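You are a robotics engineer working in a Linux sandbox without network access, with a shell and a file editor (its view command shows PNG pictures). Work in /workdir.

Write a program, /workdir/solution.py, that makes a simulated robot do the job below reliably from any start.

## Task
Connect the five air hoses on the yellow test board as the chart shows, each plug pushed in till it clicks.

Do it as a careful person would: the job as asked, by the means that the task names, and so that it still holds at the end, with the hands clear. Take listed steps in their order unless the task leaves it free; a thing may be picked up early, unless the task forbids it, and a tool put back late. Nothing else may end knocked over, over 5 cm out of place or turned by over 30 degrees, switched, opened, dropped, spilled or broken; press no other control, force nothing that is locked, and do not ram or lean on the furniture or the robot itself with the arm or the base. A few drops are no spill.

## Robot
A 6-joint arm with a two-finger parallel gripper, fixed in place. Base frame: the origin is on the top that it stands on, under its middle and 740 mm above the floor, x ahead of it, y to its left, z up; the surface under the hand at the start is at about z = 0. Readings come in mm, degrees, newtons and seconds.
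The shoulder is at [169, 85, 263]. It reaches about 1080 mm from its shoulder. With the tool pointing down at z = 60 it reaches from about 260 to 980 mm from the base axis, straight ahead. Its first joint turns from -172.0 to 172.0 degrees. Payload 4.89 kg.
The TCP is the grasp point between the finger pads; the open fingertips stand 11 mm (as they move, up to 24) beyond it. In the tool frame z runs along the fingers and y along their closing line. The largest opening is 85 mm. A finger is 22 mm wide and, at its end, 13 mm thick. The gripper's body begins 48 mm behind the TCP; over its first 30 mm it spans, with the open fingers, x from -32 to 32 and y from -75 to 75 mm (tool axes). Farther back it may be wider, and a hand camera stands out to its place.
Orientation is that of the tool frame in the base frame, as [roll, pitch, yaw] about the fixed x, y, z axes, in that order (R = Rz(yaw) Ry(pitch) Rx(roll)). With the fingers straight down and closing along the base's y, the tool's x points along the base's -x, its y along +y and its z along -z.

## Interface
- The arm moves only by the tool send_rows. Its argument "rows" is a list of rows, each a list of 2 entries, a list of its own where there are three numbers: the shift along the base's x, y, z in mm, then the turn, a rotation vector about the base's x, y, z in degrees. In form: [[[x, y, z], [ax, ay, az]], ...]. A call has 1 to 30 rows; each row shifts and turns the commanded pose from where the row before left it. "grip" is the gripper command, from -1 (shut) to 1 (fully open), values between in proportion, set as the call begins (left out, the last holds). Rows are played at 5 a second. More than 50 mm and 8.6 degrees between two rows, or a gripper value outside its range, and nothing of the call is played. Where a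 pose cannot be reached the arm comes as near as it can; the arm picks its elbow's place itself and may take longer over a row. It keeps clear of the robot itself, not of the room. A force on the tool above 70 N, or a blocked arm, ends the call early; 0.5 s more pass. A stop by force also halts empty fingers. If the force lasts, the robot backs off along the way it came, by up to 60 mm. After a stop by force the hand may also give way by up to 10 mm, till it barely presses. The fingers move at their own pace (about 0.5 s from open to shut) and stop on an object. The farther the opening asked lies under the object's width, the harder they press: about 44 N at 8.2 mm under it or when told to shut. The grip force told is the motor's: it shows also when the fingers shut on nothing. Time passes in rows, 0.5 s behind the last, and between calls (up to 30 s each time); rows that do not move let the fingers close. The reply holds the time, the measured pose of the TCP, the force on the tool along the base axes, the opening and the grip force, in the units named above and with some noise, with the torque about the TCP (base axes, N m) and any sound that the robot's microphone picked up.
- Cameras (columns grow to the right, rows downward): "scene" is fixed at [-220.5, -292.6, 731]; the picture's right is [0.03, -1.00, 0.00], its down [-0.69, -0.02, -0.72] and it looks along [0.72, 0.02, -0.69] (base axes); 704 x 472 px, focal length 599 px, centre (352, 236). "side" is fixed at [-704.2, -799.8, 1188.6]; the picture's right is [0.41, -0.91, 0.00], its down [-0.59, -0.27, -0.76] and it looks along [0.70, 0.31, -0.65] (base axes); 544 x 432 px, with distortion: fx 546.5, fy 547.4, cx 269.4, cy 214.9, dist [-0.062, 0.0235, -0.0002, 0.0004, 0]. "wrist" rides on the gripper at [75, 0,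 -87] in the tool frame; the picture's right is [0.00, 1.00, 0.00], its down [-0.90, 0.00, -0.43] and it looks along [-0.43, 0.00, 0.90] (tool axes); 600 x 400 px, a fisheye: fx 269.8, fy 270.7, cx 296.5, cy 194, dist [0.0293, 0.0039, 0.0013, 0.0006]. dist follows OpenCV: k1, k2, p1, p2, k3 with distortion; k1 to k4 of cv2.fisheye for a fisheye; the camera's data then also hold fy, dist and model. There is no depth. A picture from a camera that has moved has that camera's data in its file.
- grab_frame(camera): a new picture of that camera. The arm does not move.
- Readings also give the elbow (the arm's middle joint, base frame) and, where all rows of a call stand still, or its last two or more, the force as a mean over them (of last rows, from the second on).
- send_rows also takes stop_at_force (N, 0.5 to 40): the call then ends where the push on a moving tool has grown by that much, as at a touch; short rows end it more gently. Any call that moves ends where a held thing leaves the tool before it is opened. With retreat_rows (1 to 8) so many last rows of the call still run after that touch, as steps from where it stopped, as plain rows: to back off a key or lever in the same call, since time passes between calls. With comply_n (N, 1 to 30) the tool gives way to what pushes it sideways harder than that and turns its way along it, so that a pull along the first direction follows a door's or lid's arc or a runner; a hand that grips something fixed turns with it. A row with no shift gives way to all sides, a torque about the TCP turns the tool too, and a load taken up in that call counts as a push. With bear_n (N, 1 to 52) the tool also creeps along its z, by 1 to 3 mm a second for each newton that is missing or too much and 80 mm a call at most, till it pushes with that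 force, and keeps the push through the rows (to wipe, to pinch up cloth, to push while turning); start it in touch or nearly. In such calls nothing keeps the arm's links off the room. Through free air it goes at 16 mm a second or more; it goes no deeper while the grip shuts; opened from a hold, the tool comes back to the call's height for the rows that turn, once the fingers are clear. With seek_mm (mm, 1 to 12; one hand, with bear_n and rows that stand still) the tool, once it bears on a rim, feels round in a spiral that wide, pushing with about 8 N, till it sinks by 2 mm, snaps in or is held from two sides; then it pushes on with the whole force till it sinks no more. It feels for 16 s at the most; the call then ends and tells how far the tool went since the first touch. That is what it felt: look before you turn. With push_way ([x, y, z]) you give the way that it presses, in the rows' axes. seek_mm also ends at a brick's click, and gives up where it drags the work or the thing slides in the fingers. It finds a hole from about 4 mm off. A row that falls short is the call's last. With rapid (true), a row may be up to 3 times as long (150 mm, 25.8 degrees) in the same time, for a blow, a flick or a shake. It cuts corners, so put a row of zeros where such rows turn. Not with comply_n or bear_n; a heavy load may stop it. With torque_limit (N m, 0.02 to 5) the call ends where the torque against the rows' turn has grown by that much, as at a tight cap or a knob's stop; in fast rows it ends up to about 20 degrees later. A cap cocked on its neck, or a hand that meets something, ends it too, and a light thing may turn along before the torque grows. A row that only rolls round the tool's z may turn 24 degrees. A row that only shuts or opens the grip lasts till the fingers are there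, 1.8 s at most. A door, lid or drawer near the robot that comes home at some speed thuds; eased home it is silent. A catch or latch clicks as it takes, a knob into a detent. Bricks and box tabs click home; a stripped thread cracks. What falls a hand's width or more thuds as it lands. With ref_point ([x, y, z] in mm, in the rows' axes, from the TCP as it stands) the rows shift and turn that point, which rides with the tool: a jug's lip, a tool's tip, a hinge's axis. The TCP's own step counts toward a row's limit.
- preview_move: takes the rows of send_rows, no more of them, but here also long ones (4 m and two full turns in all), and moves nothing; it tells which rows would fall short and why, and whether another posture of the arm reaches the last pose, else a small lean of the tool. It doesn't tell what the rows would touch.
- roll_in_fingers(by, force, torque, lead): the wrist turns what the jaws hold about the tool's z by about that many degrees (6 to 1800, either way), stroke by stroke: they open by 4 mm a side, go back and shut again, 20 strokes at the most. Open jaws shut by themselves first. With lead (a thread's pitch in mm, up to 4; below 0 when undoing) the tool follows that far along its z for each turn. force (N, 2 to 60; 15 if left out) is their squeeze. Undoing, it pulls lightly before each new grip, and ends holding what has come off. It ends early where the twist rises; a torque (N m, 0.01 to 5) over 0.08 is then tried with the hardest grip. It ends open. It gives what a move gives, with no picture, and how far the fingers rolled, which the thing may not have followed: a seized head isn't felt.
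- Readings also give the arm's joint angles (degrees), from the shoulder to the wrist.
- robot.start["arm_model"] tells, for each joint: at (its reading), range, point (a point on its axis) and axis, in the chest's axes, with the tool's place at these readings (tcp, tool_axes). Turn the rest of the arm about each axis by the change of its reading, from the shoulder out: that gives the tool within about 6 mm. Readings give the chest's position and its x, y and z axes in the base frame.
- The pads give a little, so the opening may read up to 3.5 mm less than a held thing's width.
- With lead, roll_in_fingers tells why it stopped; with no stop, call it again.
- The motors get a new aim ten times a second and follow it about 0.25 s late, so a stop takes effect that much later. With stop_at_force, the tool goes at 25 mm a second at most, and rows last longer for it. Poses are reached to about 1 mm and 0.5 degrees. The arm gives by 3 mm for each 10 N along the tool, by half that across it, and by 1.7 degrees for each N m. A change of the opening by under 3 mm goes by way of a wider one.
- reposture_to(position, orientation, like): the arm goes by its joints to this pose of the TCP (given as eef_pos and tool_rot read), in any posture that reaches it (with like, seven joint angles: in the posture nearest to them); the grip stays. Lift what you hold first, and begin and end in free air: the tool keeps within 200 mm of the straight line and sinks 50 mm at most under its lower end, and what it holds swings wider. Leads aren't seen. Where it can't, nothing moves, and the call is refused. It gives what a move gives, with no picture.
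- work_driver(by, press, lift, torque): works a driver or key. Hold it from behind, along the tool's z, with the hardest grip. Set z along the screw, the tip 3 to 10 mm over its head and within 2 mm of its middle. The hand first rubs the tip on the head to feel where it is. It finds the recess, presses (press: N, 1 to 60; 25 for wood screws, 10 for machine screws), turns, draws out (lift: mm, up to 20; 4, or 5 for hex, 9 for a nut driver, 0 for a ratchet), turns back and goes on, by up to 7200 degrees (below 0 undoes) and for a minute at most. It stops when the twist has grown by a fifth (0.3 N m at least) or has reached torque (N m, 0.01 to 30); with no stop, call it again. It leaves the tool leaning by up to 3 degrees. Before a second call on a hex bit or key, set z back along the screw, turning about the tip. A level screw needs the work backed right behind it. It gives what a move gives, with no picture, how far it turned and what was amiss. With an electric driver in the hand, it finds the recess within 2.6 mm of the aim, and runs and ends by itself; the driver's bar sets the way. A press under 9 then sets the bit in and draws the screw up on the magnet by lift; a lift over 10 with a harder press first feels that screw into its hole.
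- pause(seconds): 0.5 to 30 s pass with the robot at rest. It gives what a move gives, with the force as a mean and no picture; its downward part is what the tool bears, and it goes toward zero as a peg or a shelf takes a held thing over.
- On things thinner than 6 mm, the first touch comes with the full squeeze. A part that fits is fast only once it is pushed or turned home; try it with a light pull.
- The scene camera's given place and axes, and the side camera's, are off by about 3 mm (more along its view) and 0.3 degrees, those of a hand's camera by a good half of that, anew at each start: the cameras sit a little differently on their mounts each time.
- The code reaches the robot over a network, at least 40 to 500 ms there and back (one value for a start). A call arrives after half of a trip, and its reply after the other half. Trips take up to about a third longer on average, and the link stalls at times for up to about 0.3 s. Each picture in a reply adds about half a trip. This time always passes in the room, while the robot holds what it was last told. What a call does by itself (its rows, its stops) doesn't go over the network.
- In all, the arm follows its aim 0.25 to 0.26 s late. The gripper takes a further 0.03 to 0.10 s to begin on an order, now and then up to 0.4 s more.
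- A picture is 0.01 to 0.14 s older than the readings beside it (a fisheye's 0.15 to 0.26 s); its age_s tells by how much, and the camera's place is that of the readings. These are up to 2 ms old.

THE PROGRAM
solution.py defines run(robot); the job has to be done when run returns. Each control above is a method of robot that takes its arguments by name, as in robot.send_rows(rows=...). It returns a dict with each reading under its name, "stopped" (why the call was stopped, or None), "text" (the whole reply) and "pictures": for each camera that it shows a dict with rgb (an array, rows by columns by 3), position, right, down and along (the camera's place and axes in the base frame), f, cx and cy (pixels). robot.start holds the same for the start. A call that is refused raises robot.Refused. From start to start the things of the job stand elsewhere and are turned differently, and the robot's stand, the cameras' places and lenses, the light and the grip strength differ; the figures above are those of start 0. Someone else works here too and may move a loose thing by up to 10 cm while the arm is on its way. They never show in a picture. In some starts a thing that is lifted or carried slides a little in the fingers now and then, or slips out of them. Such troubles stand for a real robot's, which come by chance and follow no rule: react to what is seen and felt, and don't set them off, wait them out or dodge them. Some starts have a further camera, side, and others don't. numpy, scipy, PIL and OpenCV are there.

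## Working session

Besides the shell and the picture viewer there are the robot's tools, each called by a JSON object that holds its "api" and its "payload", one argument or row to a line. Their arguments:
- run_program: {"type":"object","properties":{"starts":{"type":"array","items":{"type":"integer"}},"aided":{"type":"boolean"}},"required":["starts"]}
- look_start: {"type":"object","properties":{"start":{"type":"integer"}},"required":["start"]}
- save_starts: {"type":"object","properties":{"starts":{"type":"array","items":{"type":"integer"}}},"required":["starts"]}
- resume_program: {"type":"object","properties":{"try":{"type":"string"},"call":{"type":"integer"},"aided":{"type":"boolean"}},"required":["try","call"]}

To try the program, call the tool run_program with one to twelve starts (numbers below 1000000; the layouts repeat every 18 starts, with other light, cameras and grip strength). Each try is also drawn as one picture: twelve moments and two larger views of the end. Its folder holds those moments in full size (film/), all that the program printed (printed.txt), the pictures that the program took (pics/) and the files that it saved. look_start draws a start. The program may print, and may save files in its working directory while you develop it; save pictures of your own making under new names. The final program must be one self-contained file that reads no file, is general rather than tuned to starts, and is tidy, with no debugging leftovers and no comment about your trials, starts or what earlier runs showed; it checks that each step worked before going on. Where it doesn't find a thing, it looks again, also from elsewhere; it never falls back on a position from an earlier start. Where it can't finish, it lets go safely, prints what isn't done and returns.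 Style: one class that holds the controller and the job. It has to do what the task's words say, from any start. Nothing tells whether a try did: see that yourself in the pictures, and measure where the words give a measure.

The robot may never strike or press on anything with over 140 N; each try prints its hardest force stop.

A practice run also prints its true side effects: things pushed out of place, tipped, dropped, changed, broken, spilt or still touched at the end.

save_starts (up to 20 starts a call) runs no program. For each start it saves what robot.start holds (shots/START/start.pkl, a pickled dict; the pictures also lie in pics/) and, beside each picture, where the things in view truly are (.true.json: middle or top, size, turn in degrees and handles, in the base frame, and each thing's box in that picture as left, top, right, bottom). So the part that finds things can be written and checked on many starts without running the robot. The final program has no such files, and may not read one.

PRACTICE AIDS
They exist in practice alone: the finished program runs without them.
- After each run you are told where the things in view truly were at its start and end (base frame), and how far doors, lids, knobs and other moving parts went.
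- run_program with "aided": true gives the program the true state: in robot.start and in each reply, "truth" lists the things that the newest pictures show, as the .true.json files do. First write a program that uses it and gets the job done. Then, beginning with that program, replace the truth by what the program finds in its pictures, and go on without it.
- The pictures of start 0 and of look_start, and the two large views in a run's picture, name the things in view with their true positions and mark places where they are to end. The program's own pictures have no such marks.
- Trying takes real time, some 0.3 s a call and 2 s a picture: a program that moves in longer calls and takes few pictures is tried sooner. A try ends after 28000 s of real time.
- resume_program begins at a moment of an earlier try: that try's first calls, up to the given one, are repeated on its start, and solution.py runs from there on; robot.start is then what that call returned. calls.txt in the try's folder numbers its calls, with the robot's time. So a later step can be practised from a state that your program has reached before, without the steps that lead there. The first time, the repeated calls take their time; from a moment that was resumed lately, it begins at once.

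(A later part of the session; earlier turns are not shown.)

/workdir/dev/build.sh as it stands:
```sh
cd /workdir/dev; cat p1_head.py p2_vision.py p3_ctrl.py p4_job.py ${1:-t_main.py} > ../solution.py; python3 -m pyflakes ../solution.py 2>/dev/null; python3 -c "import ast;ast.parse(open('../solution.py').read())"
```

```bash
cd /workdir/dev; sed -n 250,460p p4_job.py
```

```text
                           strays + askew + self.edge_risk(centres) + self.edge_risk(under)))
        swings, nods = spread(range(-30, 31, 15), (0, -15, 15))
        for height in heights_down:
            stages.append((hanging_place(spot, facing + swings, height), facing + swings, HANG_DIP + nods,
                           (swings / 15) ** 2 + np.abs(nods) / 8))
        return stages

    def landing_stages(self, plan):
        """With the held hose's free end on the table: stand the plug up, turn the short way, and come over a socket."""
        start = hanging_place(landing_spot(plan.socket, plan.bearing), plan.facing, 245.0)
        goal = SOCKETS[plan.socket] + 70 * UP
        swings, nods, sides, rises = spread(range(-60, 166, 15), (0, -15, -30), (0, 50, -50, 100, -100), (0, -25, 35))
        azimuths = plan.bearing + 180 + np.copysign(1, wrap(plan.azimuth - plan.bearing - 180)) * swings
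        stages = []
        for t in (0.2, 0.4, 0.6, 0.8, 1.0):
            strays = (1 - t) * np.outer(sides, heading(plan.facing + 90)) + np.outer(rises, UP) * (t < 1)
            costs = ((1 - t) * (azimuths - plan.facing) / 25) ** 2 + crowding(azimuths, plan.bearing)
            costs += np.abs(nods) / 15 + np.linalg.norm(strays, axis=1) / 30
            dips = np.interp(t, (0, 0.4), (HANG_DIP, 90)) + nods
            stages.append((start + t * (goal - start) + strays, azimuths, dips, costs))
        stances = self.stances(self.hold, plan.socket, plan.bearing)
        stances.costs += ((stances.azimuths - plan.azimuth) / 15) ** 2
        return stages + [self.socket_stage(plan.socket, stances)]

    @staticmethod
    def socket_stage(socket, stances):
        return SOCKETS[socket] + (TIP + 18) * UP, stances.azimuths, 90.0, stances.costs

    def round_stages(self, anchor, goal, last_dip):
        """Swing the held plug round the front of its hose's seated end, to over a place."""
        centre, axis = self.held_plug()
        bearings = [wrap(azimuth_of(place - anchor) + 90) - 90 for place in (centre, goal)]
        radii = [np.linalg.norm((place - anchor)[:2]) for place in (centre, goal)]
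        dips = dip_of(axis), last_dip
        swings, nods, bulges, heights = spread(range(-60, 171, 10), (0, -15, -30), (0, -40, 30), (0, 45, -20))
        swings *= np.sign(anchor[0] - max(centre, goal, key=lambda place: place[1])[0]) or 1
        stages = []
        for t in np.linspace(0, 1, 10)[1:-1]:
            bearing = np.interp(t, (0, 1), bearings)
            radius = np.minimum(np.interp(t, (0, 1), radii) + bulges * np.sin(np.pi * t), 265)
            centres = anchor * (1, 1, 0) + np.outer(radius, heading(bearing)) + np.outer(125 + heights, UP)
            costs = (swings / 90) ** 2 + np.abs(nods) / 15 + np.abs(bulges) / 40 + np.abs(heights) / 30
            stages.append((centres, bearing + swings, np.interp(t, (0, 0.8), dips) + nods,
                           costs + crowding(bearing + swings, bearing + 180)))
        return stages

    def hangs_over_edge(self, colour):
        """Whether the scene camera shows a hose of this colour across the table's front edge."""
        picture = self.robot.grab_frame(camera="scene")["pictures"]["scene"]
        view = placed_view(make_view(picture), self.origin, self.axes, np.zeros(6))
        strip = level_grid((-450, 450), (self.table_edge + 12, self.table_edge + 25), HOSE_RADIUS, 2.0)
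        thin = cv2.morphologyEx(sample(view, hue_map(view, HUES[colour]), strip), cv2.MORPH_TOPHAT, np.ones((1, 21)))
        return bool((thin.max(1) > 0.6).all())

    def clutter_cost(self, lane):
        """How ill the held hose would lie in a lane: on other hoses and plugs, above all those that come first."""
        cost = 0.0
        for colour, line in self.lines.items():
            gaps = cdist(lane[:, :2], line[:, :2])
            near = ramp(35 - gaps.min(1), 0, 25)
            cover = 5 * near.mean() + 3 * near.max() + np.maximum(50 - gaps[:, [0, -1]].min(0), 0).sum() / 7
            cost += cover * (1 + (colour in COMES_AFTER[self.hold.colour])) + 6 * near[-6:].mean()
        return cost

    def lay_down(self):
        """Lay the held hose along the board where it is least in the way of the other hoses."""
        lanes = []
        for x, y, facing in product(range(-140, 261, 50), np.arange(-95.0, self.table_edge + 115, -12.0),
                                    (180, 170, 190, 20)):
            lane = np.array([x, y, 4.0]) + np.linspace(-185, 185, 75)[:, None] * heading(facing)
            spot, end = lane[0] - TRAIL * heading(facing), lane[-1]
            if min(spot[1] - 60, end[1]) < self.table_edge + 60 or max(spot[1], end[1]) > -80 or end[0] > 300:
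                continue
            poses = held_pose(self.hold, np.array([hanging_place(spot, facing, 300.0), end + 16 * UP]), facing,
                              np.array([HANG_DIP, 0.0]))
            cost = self.pose_costs(*poses, tips=2.0)[0].sum() + self.edge_risk(end) - spot[1] / 40
            if cost < np.inf:
                lanes.append((cost + self.clutter_cost(lane), spot, facing))
        laid, least_y = 0, self.table_edge
        for cost, spot, facing in sorted(lanes, key=lambda lane: lane[0])[:60:3]:
            if spot[1] < least_y:
                continue
            self.note("lane", cost, spot, facing)
            swings = np.array([0.0, 10, -10, 20, -20])
            way = self.steer(self.hanging_stages(spot, facing, (305.0,)) + [
                (spot + reach * heading(facing) + height * UP, facing + swings, dip, np.abs(swings) / 10)
                for reach, height, dip in TRAILING_PATH])
            if way:
                self.hold.far_end = spot
                self.carry(way)
                laid += 1
                if laid == 3 or not self.hangs_over_edge(self.hold.colour):
                    break
                self.note("MISHAP0", "over the edge")
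                least_y = min(spot[1] + 50, -110)
        if not laid:
            raise RuntimeError("no room to lay the hose down")
        self.release()

    # Plugging in

    def stances(self, hold, socket, trailing=None):
        """The sides from which the hand may push a plug into a socket, with their costs and wrist rolls."""
        azimuths = np.arange(130.0, 411.0, 5.0)
        positions, rotations = socket_pose(hold, socket, azimuths, TIP - SEATED)
        costs, joints = self.pose_costs(positions, rotations, tips=-5.0, body=4.0, opening=2 * BODY_HALF[1])
        costs += self.pose_costs(positions + 40 * UP, rotations, tips=3.0)[0] / 2
        costs += self.pose_costs(positions - BACK_OFF * rotations[:, :, 2], rotations, tips=3.0)[0] / 2
        costs += np.abs(azimuths - 270) / 40 + (0 if trailing is None else crowding(azimuths, trailing))
        return SimpleNamespace(azimuths=azimuths, costs=costs, rolls=joints[:, 5], free_roll=120.0)

    def first_sequel(self, colour, views):
        """For each slant, the cost of the best way to connect a loose hose, which may turn freely as it hangs."""
        choices = self.landing_choices(colour, views)
        return {slant: SimpleNamespace(rolls=0.0, free_roll=360.0, costs=min(
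            self.plan_landings(usual_hold(slant, 2.0), choices)[0].cost, 220) / 2) for slant in SLANTS}

    def second_sequel(self, first, second):
        trailing = azimuth_of(SOCKETS[first] - SOCKETS[second])
        return {slant: self.stances(usual_hold(slant), second, trailing) for slant in SLANTS}

    def waiting_costs(self, first, second):
        """For bearings round a hose's first socket: the cost of taking its other plug from there to the second."""
        sequel = self.second_sequel(first, second)
        costs = [self.grasp_choices(landing_spot(first, bearing) + 18 * UP, bearing, 42.0, sequel)[0].min()
                 for bearing in BEARINGS]
        return np.minimum(costs, 120)

    def spot_cost(self, colour, spot, views):
        """How ill a free plug rests in a spot: among other hoses, near the table's edge or near the board."""
        around = level_grid((-36, 37), (-36, 37), 4, 3) + spot
        exposed = 1 + 6 * ramp(self.table_edge + 75 - around[..., 1], 0, 40)
        clutter = sum((presence(views, other, around) * exposed).mean() for other in PLAN if other != colour)
        return 20 * clutter + self.edge_risk(spot) + max(self.table_edge + 50 - spot[1], 0, (spot[1] + 140) / 6)

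    def resting_costs(self, colour, views):
        """For bearings round a hose's seated end: the cost of leaving its free plug there."""
        first, second = self.sockets_of(colour)
        with self.ignoring(colour):
            waiting = gaussian_filter1d(self.waiting_costs(first, second), 1.2)
        return waiting + [self.spot_cost(colour, spot, views) for spot in landing_spot(first, BEARINGS)]

    def landing_choices(self, colour, views):
        """First sockets for a hose, bearings on which to set its free plug down, and the cost of where that ends up."""
        choices = []
        for first, second in (PLAN[colour], PLAN[colour][::-1]):
            waiting = self.waiting_costs(first, second)
            after_sweep = minimum_filter1d(gaussian_filter1d(waiting, 1.2), 11) + 35
            waiting = gaussian_filter1d(np.minimum(waiting, after_sweep), 1.3)
            waiting += [self.spot_cost(colour, spot, views) for spot in landing_spot(first, BEARINGS)]
            waiting += 8 * ramp(np.abs(twist_of(first, second, BEARINGS, 270)), MOST_TWIST, MOST_TWIST + 60)
            for bearing in np.arange(195.0, 346.0, 10.0):
                spot = landing_spot(first, bearing)
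                if self.table_edge + 50 < spot[1] < -95:
                    cost = self.spot_cost(colour, spot, views)
                    cost += 40 * sum(socket == first and abs(old - bearing) < 25 for socket, old in self.botched)
                    choices.append((first, bearing, cost, waiting))
        return choices

    def plan_landings(self, hold, choices):
        """For each of these choices, how best to face and push in a plug that is held so; the best plan first."""
        plans, swings = [], np.arange(-60.0, 61.0, 15.0)
        for socket, bearing, cost, waiting in choices:
            stances, facings = self.stances(hold, socket, bearing), bearing + 180 + swings
            places = hanging_place(landing_spot(socket, bearing), facings, 280.0)
            hangs, joints = self.pose_costs(*held_pose(hold, places, facings, HANG_DIP))
            turns = wrap(stances.azimuths - bearing - 180)
            costs = cost + (hangs + (swings / 15) ** 2)[:, None] + stances.costs + turning_cost(turns)
            costs += np.maximum(np.abs(stances.rolls - joints[:, 5:]) - stances.free_roll, 0)
            rests = drifted(socket, bearing, turns)
            costs += np.interp(rests, BEARINGS, waiting).mean(1)
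            swing, stance = np.unravel_index(costs.argmin(), costs.shape)
            plans.append(SimpleNamespace(cost=costs.min(), socket=socket, bearing=bearing, facing=facings[swing],
                                         rest=rests[stance].mean(), azimuth=stances.azimuths[stance]))
        return sorted(plans, key=lambda plan: plan.cost)

    def depth_in(self, socket):
        return SOCKETS[socket][2] + TIP - self.held_plug()[0][2]

    def feel_tip(self, socket, azimuth):
        """Touch the socket's outside with the plug's tip: how much farther toward the hand it is than thought."""
        position, rotation = socket_pose(self.hold, socket, azimuth, 4.0)
        for side in (1, -1):
            out = side * heading(azimuth)
            start = position + 20 * out
            if self.pose_costs([start], [rotation], tips=1.0, body=4.0, opening=self.opening)[0][0] < np.inf:
                self.move([(start + 14 * UP, rotation), (start, rotation)], 5.0, settle=3)
                touched = self.follow([(position - 3 * out, rotation)], 0.6, stop_at_force=2.0)
                gap = (self.pose[0] - position) @ out
                self.move([(self.pose[0] + 2 * out + rise * UP, rotation) for rise in (0, 14)], 5.0, settle=0)
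                self.note("feel", side, bool(touched), side * (TOUCH_GAP - gap))
                return np.clip(side * (TOUCH_GAP - gap), -11, 11)
        return 0.0

    def aim_tip(self, socket, azimuth, extra_lean):
        """Correct the hold by touch; most of the tip's offset comes from the plug's turning in the fingers.

        Tells whether the tip was about where it was thought to be.
        """
        offset = self.feel_tip(socket, azimuth)
        lean = 0.6 * np.degrees(offset / TIP_LEVER) + extra_lean
        for part in (1.0, 0.6, 0.3, 0.0):
            hold = corrected_hold(self.hold, offset, part * lean)
            position, rotation = socket_pose(hold, socket, azimuth, TIP - SEATED)
            places = position - np.outer((0, 25, BACK_OFF), rotation[:, 2])
            if self.pose_costs(places, [rotation] * 3, tips=-6.0, body=3.0, opening=self.opening)[0].max() < np.inf:
                break
        self.note("lean", lean, part, hold.slant)
        self.hold = hold
        return abs(offset) < 7
```

```bash
cd /workdir/dev; sed -n 460,655p p4_job.py
```

```text
    def rock_in(self, socket, azimuth):
        """Bear on a plug that has stuck half-way in, and rock it round its tip as far as there is room."""
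        position, rotation = self.pose
        pivot = SOCKETS[socket] - 4 * UP
        sizes, phases = np.minimum(np.arange(1, 15) / 4, 1)[:, None], np.radians(45.0 * np.arange(14))[:, None]
        tilts = sizes * (5 * np.cos(phases) * heading(azimuth + 90) + 3 * np.sin(phases) * heading(azimuth))
        turns = Rotation.from_rotvec(tilts, degrees=True).as_matrix()
        room = self.pose_costs(pivot + turns @ (position - pivot), turns @ rotation, tips=-6.0, body=4.0,
                               opening=self.opening)[0] < np.inf
        steps = np.diff(np.pad(tilts * room[:, None], ((1, 2), (0, 0))), axis=0) @ self.axes.T
        self.send([[[0, 0, 0], step.tolist()] for step in steps], bear_n=18, comply_n=2, push_way=[0, 0, -1],
                  ref_point=(self.axes @ (pivot - position)).tolist())
        self.note("MISHAP0", "rock", socket, int(room.sum()), self.depth_in(socket), self.heard.split(), str(self.reading["stopped"])[:50])

    def press_home(self, socket):
        """Push the held plug on down till the force rises."""
        position, rotation = self.pose
        stopped = self.follow([(position - (21 - self.depth_in(socket)) * UP, rotation)], 1.0, stop_at_force=15.0)
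        self.note("press", bool(stopped), self.depth_in(socket), self.reading["force"], self.heard.split())
        for _ in range(4):
            if self.reading["force"][2] > 6:
                self.follow([(self.pose[0] + TOOL_GIVE * self.reading["force"][2] * UP, self.pose[1])], 3.0)
                self.note("eased", self.depth_in(socket), self.reading["force"])

    def push_in(self, socket):
        """Push the held plug into the socket under it till it clicks, and let go of it."""
        azimuth = azimuth_of(self.pose[1][:, 0])
        for extra_lean in (0, -5, 10, -5):
            self.check_hold(0.2 if extra_lean else -1.0)
            if not self.aim_tip(socket, azimuth, extra_lean) and not self.aim_tip(socket, azimuth, 0):
                raise RuntimeError(f"the {self.hold.colour} plug has turned in the fingers")
            self.move([socket_pose(self.hold, socket, azimuth, depth) for depth in (-10.0, -5.0)], 5.0, 3.0, settle=2)
            self.listen()
            stopped = self.follow([socket_pose(self.hold, socket, azimuth, 7.0)], 1.5, stop_at_force=4.0)
            self.note("push", bool(stopped), self.depth_in(socket), (self.held_plug()[0] - SOCKETS[socket])[:2], self.reading["force"], self.heard.split())
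            if stopped and self.depth_in(socket) < 6.5:
                self.rest(5, bear_n=16, seek_mm=3, push_way=[0, 0, -1])
                self.note("seek", str(self.reading["stopped"])[17:50], self.depth_in(socket), (self.held_plug()[0] - SOCKETS[socket])[:2], self.heard.split())
            for _ in range(2):
                if "snap" not in self.heard and self.depth_in(socket) > 3:
                    self.rock_in(socket, azimuth)
            if self.depth_in(socket) > 3:
                self.press_home(socket)
            if "snap" in self.heard:
                self.seated[socket] = self.hold.colour
                self.expect_bow(self.hold.colour)
                return self.release()
            self.note("MISHAP0", "no click", socket)
            self.move([(self.pose[0] + 22 * UP, self.pose[1])], 5.0)
            self.move([socket_pose(self.hold, socket, azimuth, -18.0)], 5.0, settle=2)
        raise RuntimeError(f"the plug did not click into {socket}")

    def listen(self):
        """Begin to listen afresh; a plug that was heard to pop out calls for a check of all."""
        self.doubt |= "pop" in self.heard
        if set(self.heard.split()) - {"snap"}: self.note("MISHAP0", "heard", self.heard.split())
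        self.heard = ""

    # The job

    def seated_ends(self, colour):
        return [socket for socket in PLAN[colour] if socket in self.seated]

    def sockets_of(self, colour):
        """The two sockets of a hose, one that has its plug coming first."""
        return sorted(PLAN[colour], key=lambda socket: socket not in self.seated)

    def plug_first(self, views):
        """Carry the held hose to one of its sockets, set the free end down in front, and push the held plug in."""
        colour = self.hold.colour
        plans = self.plan_landings(self.hold, self.landing_choices(colour, views))
        for limit, plan in product((90.0, np.inf), [plan for plan in plans if plan.cost < 220][:8]):
            spot = landing_spot(plan.socket, plan.bearing)
            self.note("landing", plan.cost, plan.socket, plan.bearing, plan.rest - plan.bearing)
            way = self.steer(self.hanging_stages(spot, plan.facing, (300.0, 245.0)) + self.landing_stages(plan), limit)
            if way:
                self.hold.far_end = spot
                self.carry(way)
                self.film()
                self.expect_free_end(colour, plan.socket, plan.rest)
                self.planned[colour] = (plan.socket, plan.bearing)
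                return self.push_in(plan.socket)
        self.note("MISHAP0", "regrasp", [round(p.cost) for p in plans[:3]])
        self.shifted.append(colour)
        self.lay_down()

    def expect_free_end(self, colour, socket, bearing):
        self.landings[colour] = bearing
        self.bows[colour] = hose_bow(socket, landing_spot(socket, bearing) + 18 * UP, heading(bearing, 42))[:-3]

    def expect_bow(self, colour):
        """Set the bow of a hose that isn't held by which of its ends are seated."""
        first, second = self.sockets_of(colour)
        if second in self.seated:
            self.bows[colour] = hose_bow(first, SOCKETS[second] + SEATED * UP, -UP)
        elif first in self.seated:
            self.expect_free_end(colour, first, self.landings[colour])
        else:
            self.bows.pop(colour, None)

    def urgency(self, colour):
        """A hose that ends at the limit of the arm's reach should come early, while there is most room."""
        far_socket = self.origin + self.axes @ SOCKETS[PLAN[colour][1]]
        return max(np.linalg.norm((far_socket - self.arm.pivot)[:2]) - 770, 0) / 4

    def choose_move(self, grasps, crossings):
        """Think through the order of the loose hoses. Gives the first grasp, and whether that hose only goes aside."""
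        edge = self.table_edge
        slipping = {colour for colour, line in self.lines.items() if (line[:, 1] < edge - 10).sum() > 6}
        across = {colour for colour, line in self.lines.items() if (line[:, 1] > BOARD_PARTS[0, 0, 1] + 22).sum() > 11}
        harms = [[(c.upper, drag_harm(self.lines[c.upper], c.place, grasp.plug.far_end, edge)) for c in crossings
                  if c.lower == grasp.plug.colour] for grasp in grasps]

        def after_grasp(colour, aside, moved, waiting):
            moved |= {colour}
            if aside:
                return 25 + 25 * self.shifted.count(colour) + 60 * bool(slipping - moved) + rest(moved, waiting)
            if waiting & set(COMES_AFTER[colour]):
                return np.inf
            risk = 60 * bool((slipping | across) - moved)
            return risk - self.urgency(colour) + 0.85 * rest(moved, waiting - {colour})

        def moves(moved, waiting):
            for grasp, harm in zip(grasps, harms):
                colour, bare = grasp.plug.colour, grasp.plug.bare
                if colour not in moved:
                    cost = grasp.costs_without(moved).min() + sum(part for upper, part in harm if upper not in moved)
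                    for aside in (True,) if bare else (False, True):
                        yield cost + 30 * bare + after_grasp(colour, aside, moved, waiting), grasp, aside

        @cache
        def rest(moved, waiting):
            blind = [(8 if colour in moved else 150) + after_grasp(colour, False, moved, waiting) for colour in waiting]
            return min(blind + [move[0] for move in moves(moved, waiting)], default=0.0)

        awaited = frozenset(colour for colour in PLAN if not self.seated_ends(colour) and self.unseen[colour] < 6)
        cost, grasp, aside = min(moves(frozenset(), awaited), key=lambda move: move[0], default=(np.inf, None, False))
        self.note("moves", slipping or "", across or "", *[f"{g.plug.colour[0]}{'~' * g.plug.bare}{g.centre[0]:.0f}{'a' * a}={c:.0f}" for c, g, a in sorted(moves(frozenset(), awaited), key=lambda move: move[0])[:6]], *[f"{c.upper[0]}>{c.lower[0]}" for c in crossings])
        if cost == np.inf:
            raise RuntimeError("no hose can be taken")
        return grasp, aside

    def find_loose_hoses(self):
        """Look for the loose hoses, also from elsewhere if one doesn't show. Gives their plugs and the views."""
        loose = [colour for colour in PLAN if not self.seated_ends(colour)]
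        views = self.survey()
        hoses = {colour: find_hose(views, colour, self.table_edge) for colour in loose}
        missing = [colour for colour in loose if not hoses[colour][0]]
        if missing:
            self.note("MISHAP0", "missing", missing)
            views += self.attempt(lambda: self.survey(wide=True)) or []
            hoses.update({colour: find_hose(views, colour, self.table_edge) for colour in missing})
        self.lines = {colour: line for colour, (plugs, line) in hoses.items() if plugs}
        for colour in loose:
            self.unseen[colour] = 0 if colour in self.lines else self.unseen[colour] + 1
        return [plug for plugs, _ in hoses.values() for plug in plugs], views

    def begin_hose(self):
        """Connect one end of the next hose, or first move a hose that is in the way of that."""
        plugs, views = self.find_loose_hoses()
        grasps = [self.plan_grasp(plug, views, {}) for plug in plugs]
        for colour, line in self.lines.items():
            if all(grasp.cost > 40 for grasp in grasps if grasp.plug.colour == colour):
                grasps += [self.plan_grasp(stretch, views, {}) for stretch in bare_stretches(colour, line)]
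        self.note("grasps", *[f"{g.plug.colour}{g.centre.round().astype(int).tolist()}={g.cost:.0f}{''.join(c[0] for c in g.touches)}" for g in grasps if not g.plug.bare])
        grasp, aside = self.choose_move(grasps, find_crossings(views, self.lines))
        plug, colour = grasp.plug, grasp.plug.colour
        self.note("CHOSE", colour, "aside" if aside else "", "bare" if plug.bare else "")
        del self.lines[colour]
        if plug.bare:
            self.pinch(grasp)
        elif not self.take(colour, plug.centre, plug.angles[0], {} if aside else self.first_sequel(colour, views)):
            self.refused.append(plug.centre)
            raise RuntimeError(f"the {colour} plug could not be made out or reached")
        self.hold.far_end = plug.far_end
        if aside:
            self.shifted.append(colour)
            self.lay_down()
        else:
            self.plug_first(views)

    def look_round(self, colour, socket, bearing):
        """Look where a free plug would rest on a bearing from a socket: the places that might be it, and the view."""
        spot = landing_spot(socket, bearing)
        self.look_at(spot, [back * heading(bearing) + height * UP for height in (320, 370) for back in (0, -60, -120)],
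                     bearing + np.array([0, 20, -20, 45, -45, 90, -90]))
        view = self.look()
        self.keep("landed", views=[view], colour=colour)
        mouths = np.array(list(SOCKETS.values())) - view.position
        places = [view.position + ray * (view.position[2] - 18) / -ray[2] for ray in body_rays(view, colour)
                  if np.linalg.norm(np.cross(mouths, ray), axis=1).min() > 14]
        return [place for place in places if 200 < np.linalg.norm((place - SOCKETS[socket])[:2]) < 330
                and np.linalg.norm(place - spot) < 330 and self.table_edge - 20 < place[1] < 100], view

    def find_free_end(self, colour, socket):
```

```bash
cd /workdir/dev; cat p1_head.py
```

```text
"""Connect the five air hoses on the yellow test board as the air plan chart shows.

Lengths are in mm, angles in degrees. Once the board is found, all places are in its frame: the origin lies
on the table under valve 3, x runs toward the lift cylinder, y toward the chart and z up.
"""
from contextlib import contextmanager
from functools import cache
from itertools import combinations, product
from types import SimpleNamespace

import cv2
import numpy as np
from scipy.ndimage import gaussian_filter1d, median_filter, minimum_filter1d
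from scipy.optimize import least_squares
from scipy.spatial.distance import cdist
from scipy.spatial.transform import Rotation

UP = np.array([0.0, 0.0, 1.0])
MOST_STEPS, MOST_SETBACKS = 80, 20

# The chart: which hose joins which valve to which port.
PLAN = {
    "yellow": ("valve 3", "VACUUM"),
    "green": ("valve 1", "SWING A"),
    "orange": ("valve 2", "SWING B"),
    "red": ("valve 4", "LIFT UP"),
    "blue": ("valve 5", "LIFT DOWN"),
}
# A connected hose is in the hand's way at the sockets of these others, so they come first.
COMES_AFTER = {"yellow": (), "green": ("yellow",), "orange": ("yellow", "green"), "red": (), "blue": ("red",)}
HUES = {"red": (-16, 11), "orange": (12, 30), "yellow": (33, 72), "green": (100, 170), "blue": (204, 230)}

# The board: the mouths of its sockets, and its solid parts as lowest and highest corners.
SOCKETS = {name: np.array(place, float) for name, place in {
    "valve 1": (-80, 0, 52), "valve 2": (-40, 0, 52), "valve 3": (0, 0, 52), "valve 4": (40, 0, 52),
    "valve 5": (80, 0, 52), "SWING A": (-285, 59, 58), "SWING B": (-235, 59, 58), "VACUUM": (-150, 69, 48),
    "LIFT UP": (170, 59, 58), "LIFT DOWN": (275, 59, 58)}.items()}
BOARD_PARTS = np.array([
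    [(-330, -47, 0), (330, 103, 6)], [(-110, -41, 0), (110, 49, 14)], [(-96, -38, 0), (96, 48, 44)],
    [(-310, 22, 0), (-210, 88, 50)], [(-210, 45, 0), (-190, 65, 38)], [(-174, 31, 0), (-126, 91, 40)],
    [(-126, 60, 0), (-88, 78, 32)], [(146, 24, 0), (299, 88, 50)], [(299, 50, 0), (330, 62, 34)]], float)
# The robot's own plate and the mast on it, in the base frame.
ROBOT_PLATE = np.array([(-120, -208, 0), (153, 140, 101)], float)
ROBOT_MAST, MAST_RADIUS = np.array([-80.0, -168.0]), 40.0

# A plug, along its axis from the middle of its square body toward the tip.
BODY_HALF = np.array([10.0, 7.0, 7.0])
TIP, TAIL = 23.0, -20.0
# How high over its socket's mouth a seated plug has the middle of its body, and that of its metal collar.
SEATED, COLLAR = 11.0, 26.7
# The tip's end, and how far from a socket's axis it is when it touches the socket's outside.
TIP_LEVER, TOUCH_GAP = 21.0, 10.8
HOSE_RADIUS, HOSE_LENGTH = 3.2, 340.0
# The free end of a hose hangs so far behind a plug that dips so much, and rests so far from a seated plug.
HANG_REACH, HANG_DIP, LANDING_REACH = 160.0, 48.0, 265.0
# Seen from that plug it lies on one of these bearings, and drifts by one of these parts of the plug's turn.
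BEARINGS, DRIFTS = np.arange(153.0, 394.0, 6.0), np.array([0.1, 0.3, 0.5, 0.7])
# A connected hose with more twist than this may buckle, and lie over the sockets next to its own.
MOST_TWIST = 215.0
# To lay a hose down, its plug follows this path (reach, height, dip), which keeps the free end trailing.
TRAIL = 60.0
TRAILING_PATH = ((220, 255, 38), (305, 195, 28), (370, 130, 18), (410, 70, 9), (430, 16, 0))

# The hand: the reach of the fingertips, the opening for a pick, and balls (x, y, z, radius) round its body.
FINGER_REACH, FINGER_HALF_WIDTH, FINGER_THICK = 24.3, 11.0, 13.0
PICK_OPENING, BACK_OFF, TOOL_GIVE = 26.0, 55.0, 0.2
SLANTS, PINCH_SLANTS = (42.0, 49.0, 35.0, 56.0), (80.0, 90.0, 68.0)
HAND_BALLS = np.array([
    (0, 27, -28, 17), (0, -27, -28, 17), (0, 61, -42, 16), (0, -61, -42, 16), (0, 58, -68, 18), (0, -58, -68, 18),
    (0, 25, -65, 24), (0, -25, -65, 24), (0, 0, -75, 32), (0, 0, -105, 39), (0, 0, -135, 40), (0, 0, -165, 41),
    (0, 0, -200, 45), (0, 0, -242, 52), (0, 0, -270, 48), (85, 0, -100, 20), (55, 0, -114, 10),
    (-40, 0, -100, 25)], float)


def unit(v):
    return v / np.maximum(np.linalg.norm(v, axis=-1, keepdims=True), 1e-9)


def heading(azimuth, dip=0.0):
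    """The unit vector at this azimuth that dips so far below the level."""
    a, d = np.radians(azimuth), np.radians(dip)
    return np.stack(np.broadcast_arrays(np.cos(a) * np.cos(d), np.sin(a) * np.cos(d), -np.sin(d)), -1)


def azimuth_of(v):
    return np.degrees(np.arctan2(v[..., 1], v[..., 0]))


def dip_of(v):
    return np.degrees(np.arctan2(-v[2], np.hypot(v[0], v[1])))


def wrap(angle):
    return (angle + 180.0) % 360.0 - 180.0


def turn(axis, angle):
    return Rotation.from_rotvec(np.asarray(axis, float) * angle, degrees=True).as_matrix()


def tool_axes(azimuth, tilt):
    """Tool axes as columns: the camera on the side of the azimuth, the fingers swung toward it by the tilt."""
    x, z = heading(azimuth, -tilt), heading(azimuth, 90.0 - tilt)
    return np.stack([x, np.cross(z, x), z], -1)


def box_distance(points, box):
    """Signed distance of points from an upright box."""
    beyond = np.maximum(box[0] - points, points - box[1])
    return np.linalg.norm(np.maximum(beyond, 0), axis=-1) + np.minimum(beyond.max(-1), 0)


def ramp(value, low, high):
    return np.clip((value - low) / (high - low), 0, 1)


def spread(*options):
    """All combinations of some options, one array for each."""
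    return np.array(list(product(*options)), float).T


def finger_lead(slant, lift):
    """How far past a plug's middle slanting fingers may end, so that they won't meet the rim of its socket."""
    return np.minimum(7.5 - (2.7 - lift) * np.tan(np.radians(np.minimum(slant, max(SLANTS)))), 5)


def usual_hold(slant, lift=-2.0):
    """How a plug sits in fingers that slant so much against it, and end so far above its axis."""
    axis, back = heading(0, slant - 90), heading(0, slant)
    return SimpleNamespace(place=FINGER_REACH * UP - finger_lead(slant, lift) * axis - lift * back, slant=slant)


def corrected_hold(hold, offset, lean):
    """The hold of an upright plug whose tip stands farther toward the hand, and which leans so much that way."""
    shift = (offset - TIP_LEVER * np.sin(np.radians(lean))) * tool_axes(0, -hold.slant)[0]
    return SimpleNamespace(**{**vars(hold), "place": hold.place + shift, "slant": hold.slant + lean})


def held_pose(hold, centre, azimuth, dip):
    """The tool pose that has a held plug at this place, dipping so far, the camera toward the azimuth."""
    rotation = tool_axes(azimuth, 90 - hold.slant - dip)
    return centre - rotation @ hold.place, rotation


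def socket_pose(hold, socket, azimuth, depth):
    """The tool pose that has a held plug upright, its tip so deep in a socket."""
    return held_pose(hold, SOCKETS[socket] + (TIP - depth) * UP, azimuth, 90.0)


def hanging_place(spot, facing, height):
    """Where to hold a plug so that the other end of its hose hangs over a spot."""
    return spot * (1, 1, 0) + HANG_REACH * heading(facing) + np.multiply.outer(height, UP)


def landing_spot(socket, bearing):
    return SOCKETS[socket] * (1, 1, 0) + LANDING_REACH * heading(bearing)


def bearing_of(socket, place):
    return wrap(azimuth_of(place - SOCKETS[socket]) - 270) + 270


def drifted(socket, bearing, turns):
    """The bearings to which a free plug may slide as the other is turned over a socket, till the board stops it."""
    angle = np.degrees(np.arcsin((SOCKETS[socket][1] - BOARD_PARTS[0, 0, 1] + 10) / LANDING_REACH))
    stops = np.array([180 + angle, 360 - angle])
    at_board = np.abs(landing_spot(socket, stops)[:, 0]) < BOARD_PARTS[0, 1, 0]
    return np.clip(bearing + np.multiply.outer(turns, DRIFTS), *np.where(at_board, stops, (175, 365)))


def twist_of(first, second, bearing, azimuth):
    """The twist in a hose whose free plug is taken up on a bearing and pushed into its socket from an azimuth."""
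    return bearing + wrap(azimuth - 270) + 270 - 2 * bearing_of(first, SOCKETS[second])


def crowding(azimuth, trailing):
    """The cost of having the hand on the side to which the held hose trails."""
    return np.maximum(85 - np.abs(wrap(azimuth - trailing)), 0) ** 2 / 200


def turning_cost(angle):
    """The cost of turning a plug so far that it drags the free end of its hose along."""
    return np.maximum(np.abs(angle) - 60, 0) ** 2 / 300


def hose_bow(socket, plug, axis):
    """Points along a hose that rises from a socket and bows over to a plug with this middle and axis."""
    start, end = SOCKETS[socket] + (SEATED - TAIL) * UP, plug + TAIL * axis
    t = np.linspace(0, 1, 24)[:, None]
    for handle in range(40, 260, 5):
        curve = ((1 - t) ** 3 * start + 3 * t * (1 - t) ** 2 * (start + handle * UP)
                 + 3 * t * t * (1 - t) * (end - handle * axis) + t ** 3 * end)
        if np.linalg.norm(np.diff(curve, axis=0), axis=1).sum() >= HOSE_LENGTH:
            break
    return curve


def hose_curtain(bow):
    """Points in and under a bow, where the hand could hook it, and how far the hose may stray from each."""
    top = bow[1::2]
    points = np.concatenate([top - drop * UP for drop in (0, 35, 70)])
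    stray = np.tile(0.15 * np.maximum(top[:, 2] - 90, 0), 3)
    wanted = (points[:, 2] > 85) | (np.arange(len(points)) < len(top))
    return points[wanted], stray[wanted]


def finger_points(opening, step=8.0):
    """Points in the outer ends of both fingers, in the tool frame."""
    def span(start, end):
        return np.linspace(start, end, 1 + int(np.ceil(abs(end - start) / step)))

    return np.array([(x, side * y, z) for side in (-1, 1) for y in span(opening / 2, opening / 2 + FINGER_THICK)
                     for x in span(-FINGER_HALF_WIDTH, FINGER_HALF_WIDTH) for z in span(FINGER_REACH, 1.0)])


def balanced(rgb, balance):
    """Take a colour cast out of a picture; overexposed values have none."""
    return np.ascontiguousarray(rgb * (balance - (balance - 1) * ramp(rgb, 0.7, 1)), np.float32)


def make_view(picture, balance=1.0):
    """A picture, with its colours balanced, and its camera in the base frame."""
    u, _, v = np.linalg.svd(np.array([picture["right"], picture["down"], picture["along"]], float))
    return SimpleNamespace(
        rgb=balanced(picture["rgb"] / 255, balance),
        position=np.array(picture["position"], float), axes=u @ v,
        focal=np.array([picture["f"], picture.get("fy", picture["f"])], float),
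        centre=np.array([picture["cx"], picture["cy"]], float), fisheye=picture.get("model") == "fisheye",
        dist=np.array(picture.get("dist", [0.0] * 5), float), colours={},
        free=np.ones(picture["rgb"].shape[:2], np.float32))


def placed_view(view, origin, axes, mount):
    """The view in another frame, with the camera's mounting error (shift and turn) taken out."""
    position = view.position + mount[:3] @ view.axes
    return SimpleNamespace(**{**vars(view), "position": (position - origin) @ axes,
                              "axes": turn(mount[3:], 1.0) @ view.axes @ axes})


def project(view, points):
    q = (np.asarray(points, float) - view.position) @ view.axes.T
    k = view.dist
    if view.fisheye:
        r = np.maximum(np.hypot(q[..., 0], q[..., 1]), 1e-9)
        angle = np.arctan2(r, q[..., 2])
        s = angle * angle
        gain = angle * (1 + s * (k[0] + s * (k[1] + s * (k[2] + s * k[3])))) / r
    else:
        depth = np.maximum(q[..., 2], 1e-3)
        s = np.minimum((q[..., 0] ** 2 + q[..., 1] ** 2) / depth ** 2, 1.0)
        gain = (1 + s * (k[0] + s * (k[1] + s * k[4]))) / depth
    return q[..., :2] * gain[..., None] * view.focal + view.centre


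def sight_line(view, points):
    return unit(np.asarray(points, float) - view.position)


def sample(view, image, points):
    """The values of an image of this view where the points appear; 0 outside it."""
    uv = np.clip(project(view, points), -9999, 9999).astype(np.float32)
    flat = uv.reshape(-1, 2)
    grid = np.concatenate([flat, np.zeros((-len(flat) % 1024, 2), np.float32)]).reshape(-1, 1024, 2)
    values = cv2.remap(image, grid, None, cv2.INTER_LINEAR)
    return values.reshape(-1, *image.shape[2:])[:len(flat)].reshape(uv.shape[:-1] + image.shape[2:])


def level_grid(x_range, y_range, z, step):
    x, y = np.meshgrid(np.arange(*x_range, step), np.arange(*y_range, step))
    return np.stack([x, y, np.full(x.shape, float(z))], -1)


def hue_map(view, hues, pale=0.25, full=0.45):
    """For each pixel, from 0 to 1, how clearly it has a hue in this range. Glare makes warm hues yellower."""
    if "hsv" not in view.colours:
        hue, saturation, value = cv2.split(cv2.cvtColor(view.rgb, cv2.COLOR_RGB2HSV))
        glare = np.maximum(view.rgb.min(2) - 0.25, 0) * ramp(value, 0.75, 0.97)
        view.colours["hsv"] = hue - 40 * glare * (hue < 90), saturation, value
    hue, saturation, value = view.colours["hsv"]
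    inside = (hues[1] - hues[0]) / 2 - np.abs(wrap(hue - (hues[0] + hues[1]) / 2))
    return (ramp(inside, -2, 2) * ramp(saturation, pale, full) * ramp(value, 0.08, 0.2)).astype(np.float32)


def spot_kernel(core, ring, step):
    """A filter that gives the mean over a disc less the mean over a ring round it."""
    half = int(np.ceil(ring[1] / step))
    r = np.hypot(*np.meshgrid(*[np.arange(-half, half + 1) * step] * 2))
    disc, band = ramp(core - r, -step, step), ramp(np.minimum(r - ring[0], ring[1] - r), -step, step)
    return (disc / disc.sum() - band / band.sum()).astype(np.float32)


def find_yellow_board(views, ruled_out):
    """The rough middle and direction (either way round) of the board, and how well it showed."""
    step = 10.0
    grid = level_grid((-1300, 1300), (-1300, 1300), 5, step)
    possible = np.hypot(grid[..., 0], grid[..., 1]) < 880
    for place in ruled_out:
        possible &= np.linalg.norm(grid - place, axis=-1) > 150
    yellow = sum(sample(view, cv2.blur(hue_map(view, (32, 64)) * view.free, (3, 3)), grid) for view in views)
    x, y = np.meshgrid(*[np.arange(-40, 41) * step] * 2)
    half = (BOARD_PARTS[0, 1] - BOARD_PARTS[0, 0]) / 2
    best = (0.0, None, None)
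    for yaw in range(0, 180, 3):
        c, s, _ = heading(yaw)
        out = np.maximum(np.abs(x * c + y * s) - half[0], np.abs(y * c - x * s) - half[1])
        kernel = ((out < 0) * 1.0 - (out >= 0) * (out < 40) * 0.5) / (out < 0).sum()
        score = cv2.filter2D(yellow, -1, kernel.astype(np.float32)) * possible
        peak = np.unravel_index(score.argmax(), score.shape)
        if score[peak] > best[0]:
            best = (float(score[peak]), grid[peak] * (1, 1, 0), float(yaw))
    return best


def match_board(view, middle, yaw):
    """Slide the board's plate and blocks over the yellow in a view from above: score (up to 1), origin and yaw."""
    step, reach, half = 3.0, 40, 170
    points = level_grid((-356, 357), (-72, 129), BOARD_PARTS[0, 1, 2], 8.0).reshape(-1, 3)
    for low, high in BOARD_PARTS[1:]:
        points[((points > low) & (points < high))[:, :2].all(1), 2] = high[2]
    bare = box_distance(points - UP, BOARD_PARTS[0]) < 0
    weights = np.where(bare, 1 / bare.sum(), -1 / (~bare).sum())
    yellow, span = cv2.blur(hue_map(view, (32, 64), 0.15, 0.3), (3, 3)), (-half * step, half * step)
    levels = {z: sample(view, yellow, level_grid(span, span, z, step) + middle) for z in set(points[:, 2])}
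    best = (0.0, middle, yaw)
    for guess in np.add.outer([yaw, yaw + 180], np.arange(-10, 10.1, 1.0)).ravel():
        cells = np.round(points @ turn(UP, guess).T / step).astype(int) + half
        total = sum(weight * levels[z][row - reach:row + reach + 1, column - reach:column + reach + 1]
                    for (column, row, _), z, weight in zip(cells, points[:, 2], weights))
        row, column = np.unravel_index(total.argmax(), total.shape)
        if total[row, column] > best[0]:
            best = (float(total[row, column]), middle + np.array([column - reach, row - reach, 0]) * step, guess)
    return best


def find_bore(view, mouth, radius):
    """The pixel of the dark bore in the blue ring of a socket that lies within a radius of this place, or None."""
    step = 0.25
    grid = level_grid((-radius - 6.5, radius + 6.6), (-radius - 6.5, radius + 6.6), 0, step)
    if sample(view, view.free, mouth + grid[::16, ::16]).min() < 0.5:
        return None
    rgb = sample(view, view.rgb, mouth + grid)
    blueness = (rgb[..., 2] - rgb[..., 0]) / (rgb[..., 2] + rgb[..., 0] + 0.08)
    score = cv2.filter2D(blueness, -1, -spot_kernel(3.2, (4.3, 6.0), step))
    score[np.hypot(grid[..., 0], grid[..., 1]) > radius] = 0
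    if score.max() < 0.1:
        return None
    weight = np.maximum(score - 0.85 * score.max(), 0)
    return project(view, mouth + (grid * weight[..., None]).sum((0, 1)) / weight.sum())


def fit_sockets(views, origin, yaw):
    """Fix the board and the hand camera's mounting by the bores: origin, yaw, mounting and the misses in pixels."""
    def placed(view, v):
        return placed_view(view, v[:3], turn(UP, v[3]), v[4:])

    def misses(v):
        return np.reshape([project(placed(view, v), mouth) - pixel for view, mouth, pixel in marks], (-1, 2))

    def misfit(v):
        return np.r_[misses(v).ravel() / 0.3, v[2] / 0.5, v[4:7] / (2.0, 2.0, 3.0), v[7:] / 0.2]

    fit = np.r_[origin, yaw, np.zeros(6)]
    for radius, tolerance in ((11.0, 8.0), (8.0, 4.0), (5.0, 2.0), (4.0, 2.0)):
        marks = [(view, mouth, find_bore(placed(view, fit), mouth, radius)) for view in views
                 for mouth in SOCKETS.values() if np.linalg.norm(placed(view, fit).position - mouth) < 300]
        marks = [mark for mark in marks if mark[2] is not None]
        fit = least_squares(misfit, fit, loss="cauchy", f_scale=tolerance, ftol=1e-5).x
    return fit[:3], fit[3], fit[4:], np.linalg.norm(misses(fit), axis=1)


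def free_pixels(view, opening):
    """1 where the hand camera sees past the hand and its lens's rim."""
    rows, columns = np.indices(view.rgb.shape[:2])
    right, down = (columns - view.centre[0]) / view.focal[0], (rows - view.centre[1]) / view.focal[1]
    hand = (down > 0.33) | ((down > 0.06) & (np.abs(right) < 0.11 + 0.0042 * opening + 0.55 * (down - 0.06)))
    return ((np.hypot(right, down) < 1.08) & ~hand).astype(np.float32)
```

```bash
cd /workdir/dev; cat fakeall.sh; timeout 560 sh fakeall.sh 0 2>&1 | tail -40
```

```text
export OMP_NUM_THREADS=1 OPENBLAS_NUM_THREADS=1; sh build.sh
(python3 fake.py $1 0 1 2 3 4 5 6 7 8 > /tmp/f1 2>&1 &  python3 fake.py $1 9 10 11 12 13 14 15 16 17 > /tmp/f2 2>&1; wait); cat /tmp/f1 /tmp/f2
Traceback (most recent call last):
  File "/workdir/dev/fake.py", line 98, in <module>
    t=time.time(); j=Fake(n,seed,len(L)==1); j.work()
                                             ~~~~~~^^
  File "/workdir/solution.py", line 1879, in work
    done = self.attempt(self.step)
  File "/workdir/solution.py", line 1864, in attempt
    return action()
  File "/workdir/solution.py", line 1858, in step
    self.begin_hose()
    ~~~~~~~~~~~~~~~^^
  File "/workdir/solution.py", line 1645, in begin_hose
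    elif not self.take(colour, plug.centre, plug.angles[0], {} if aside else self.first_sequel(colour, views)):
             ~~~~~~~~~^^^^^^^^^^^^^^^^^^^^^^^^^^^^^^^^^^^^^^^^^^^^^^^^^^^^^^^^^^^^^^^^^^^^^^^^^^^^^^^^^^^^^^^^
  File "/workdir/solution.py", line 1114, in take
    if plug and plug.sound and plug.misfit < tolerance and np.linalg.norm(plug.centre - place) < 4:
                               ^^^^^^^^^^^
AttributeError: 'types.SimpleNamespace' object has no attribute 'misfit'
Traceback (most recent call last):
  File "/workdir/dev/fake.py", line 98, in <module>
    t=time.time(); j=Fake(n,seed,len(L)==1); j.work()
                                             ~~~~~~^^
  File "/workdir/solution.py", line 1879, in work
    done = self.attempt(self.step)
  File "/workdir/solution.py", line 1864, in attempt
    return action()
  File "/workdir/solution.py", line 1858, in step
    self.begin_hose()
    ~~~~~~~~~~~~~~~^^
  File "/workdir/solution.py", line 1645, in begin_hose
    elif not self.take(colour, plug.centre, plug.angles[0], {} if aside else self.first_sequel(colour, views)):
             ~~~~~~~~~^^^^^^^^^^^^^^^^^^^^^^^^^^^^^^^^^^^^^^^^^^^^^^^^^^^^^^^^^^^^^^^^^^^^^^^^^^^^^^^^^^^^^^^^
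  File "/workdir/solution.py", line 1114, in take
    if plug and plug.sound and plug.misfit < tolerance and np.linalg.norm(plug.centre - place) < 4:
                               ^^^^^^^^^^^
AttributeError: 'types.SimpleNamespace' object has no attribute 'misfit'
```

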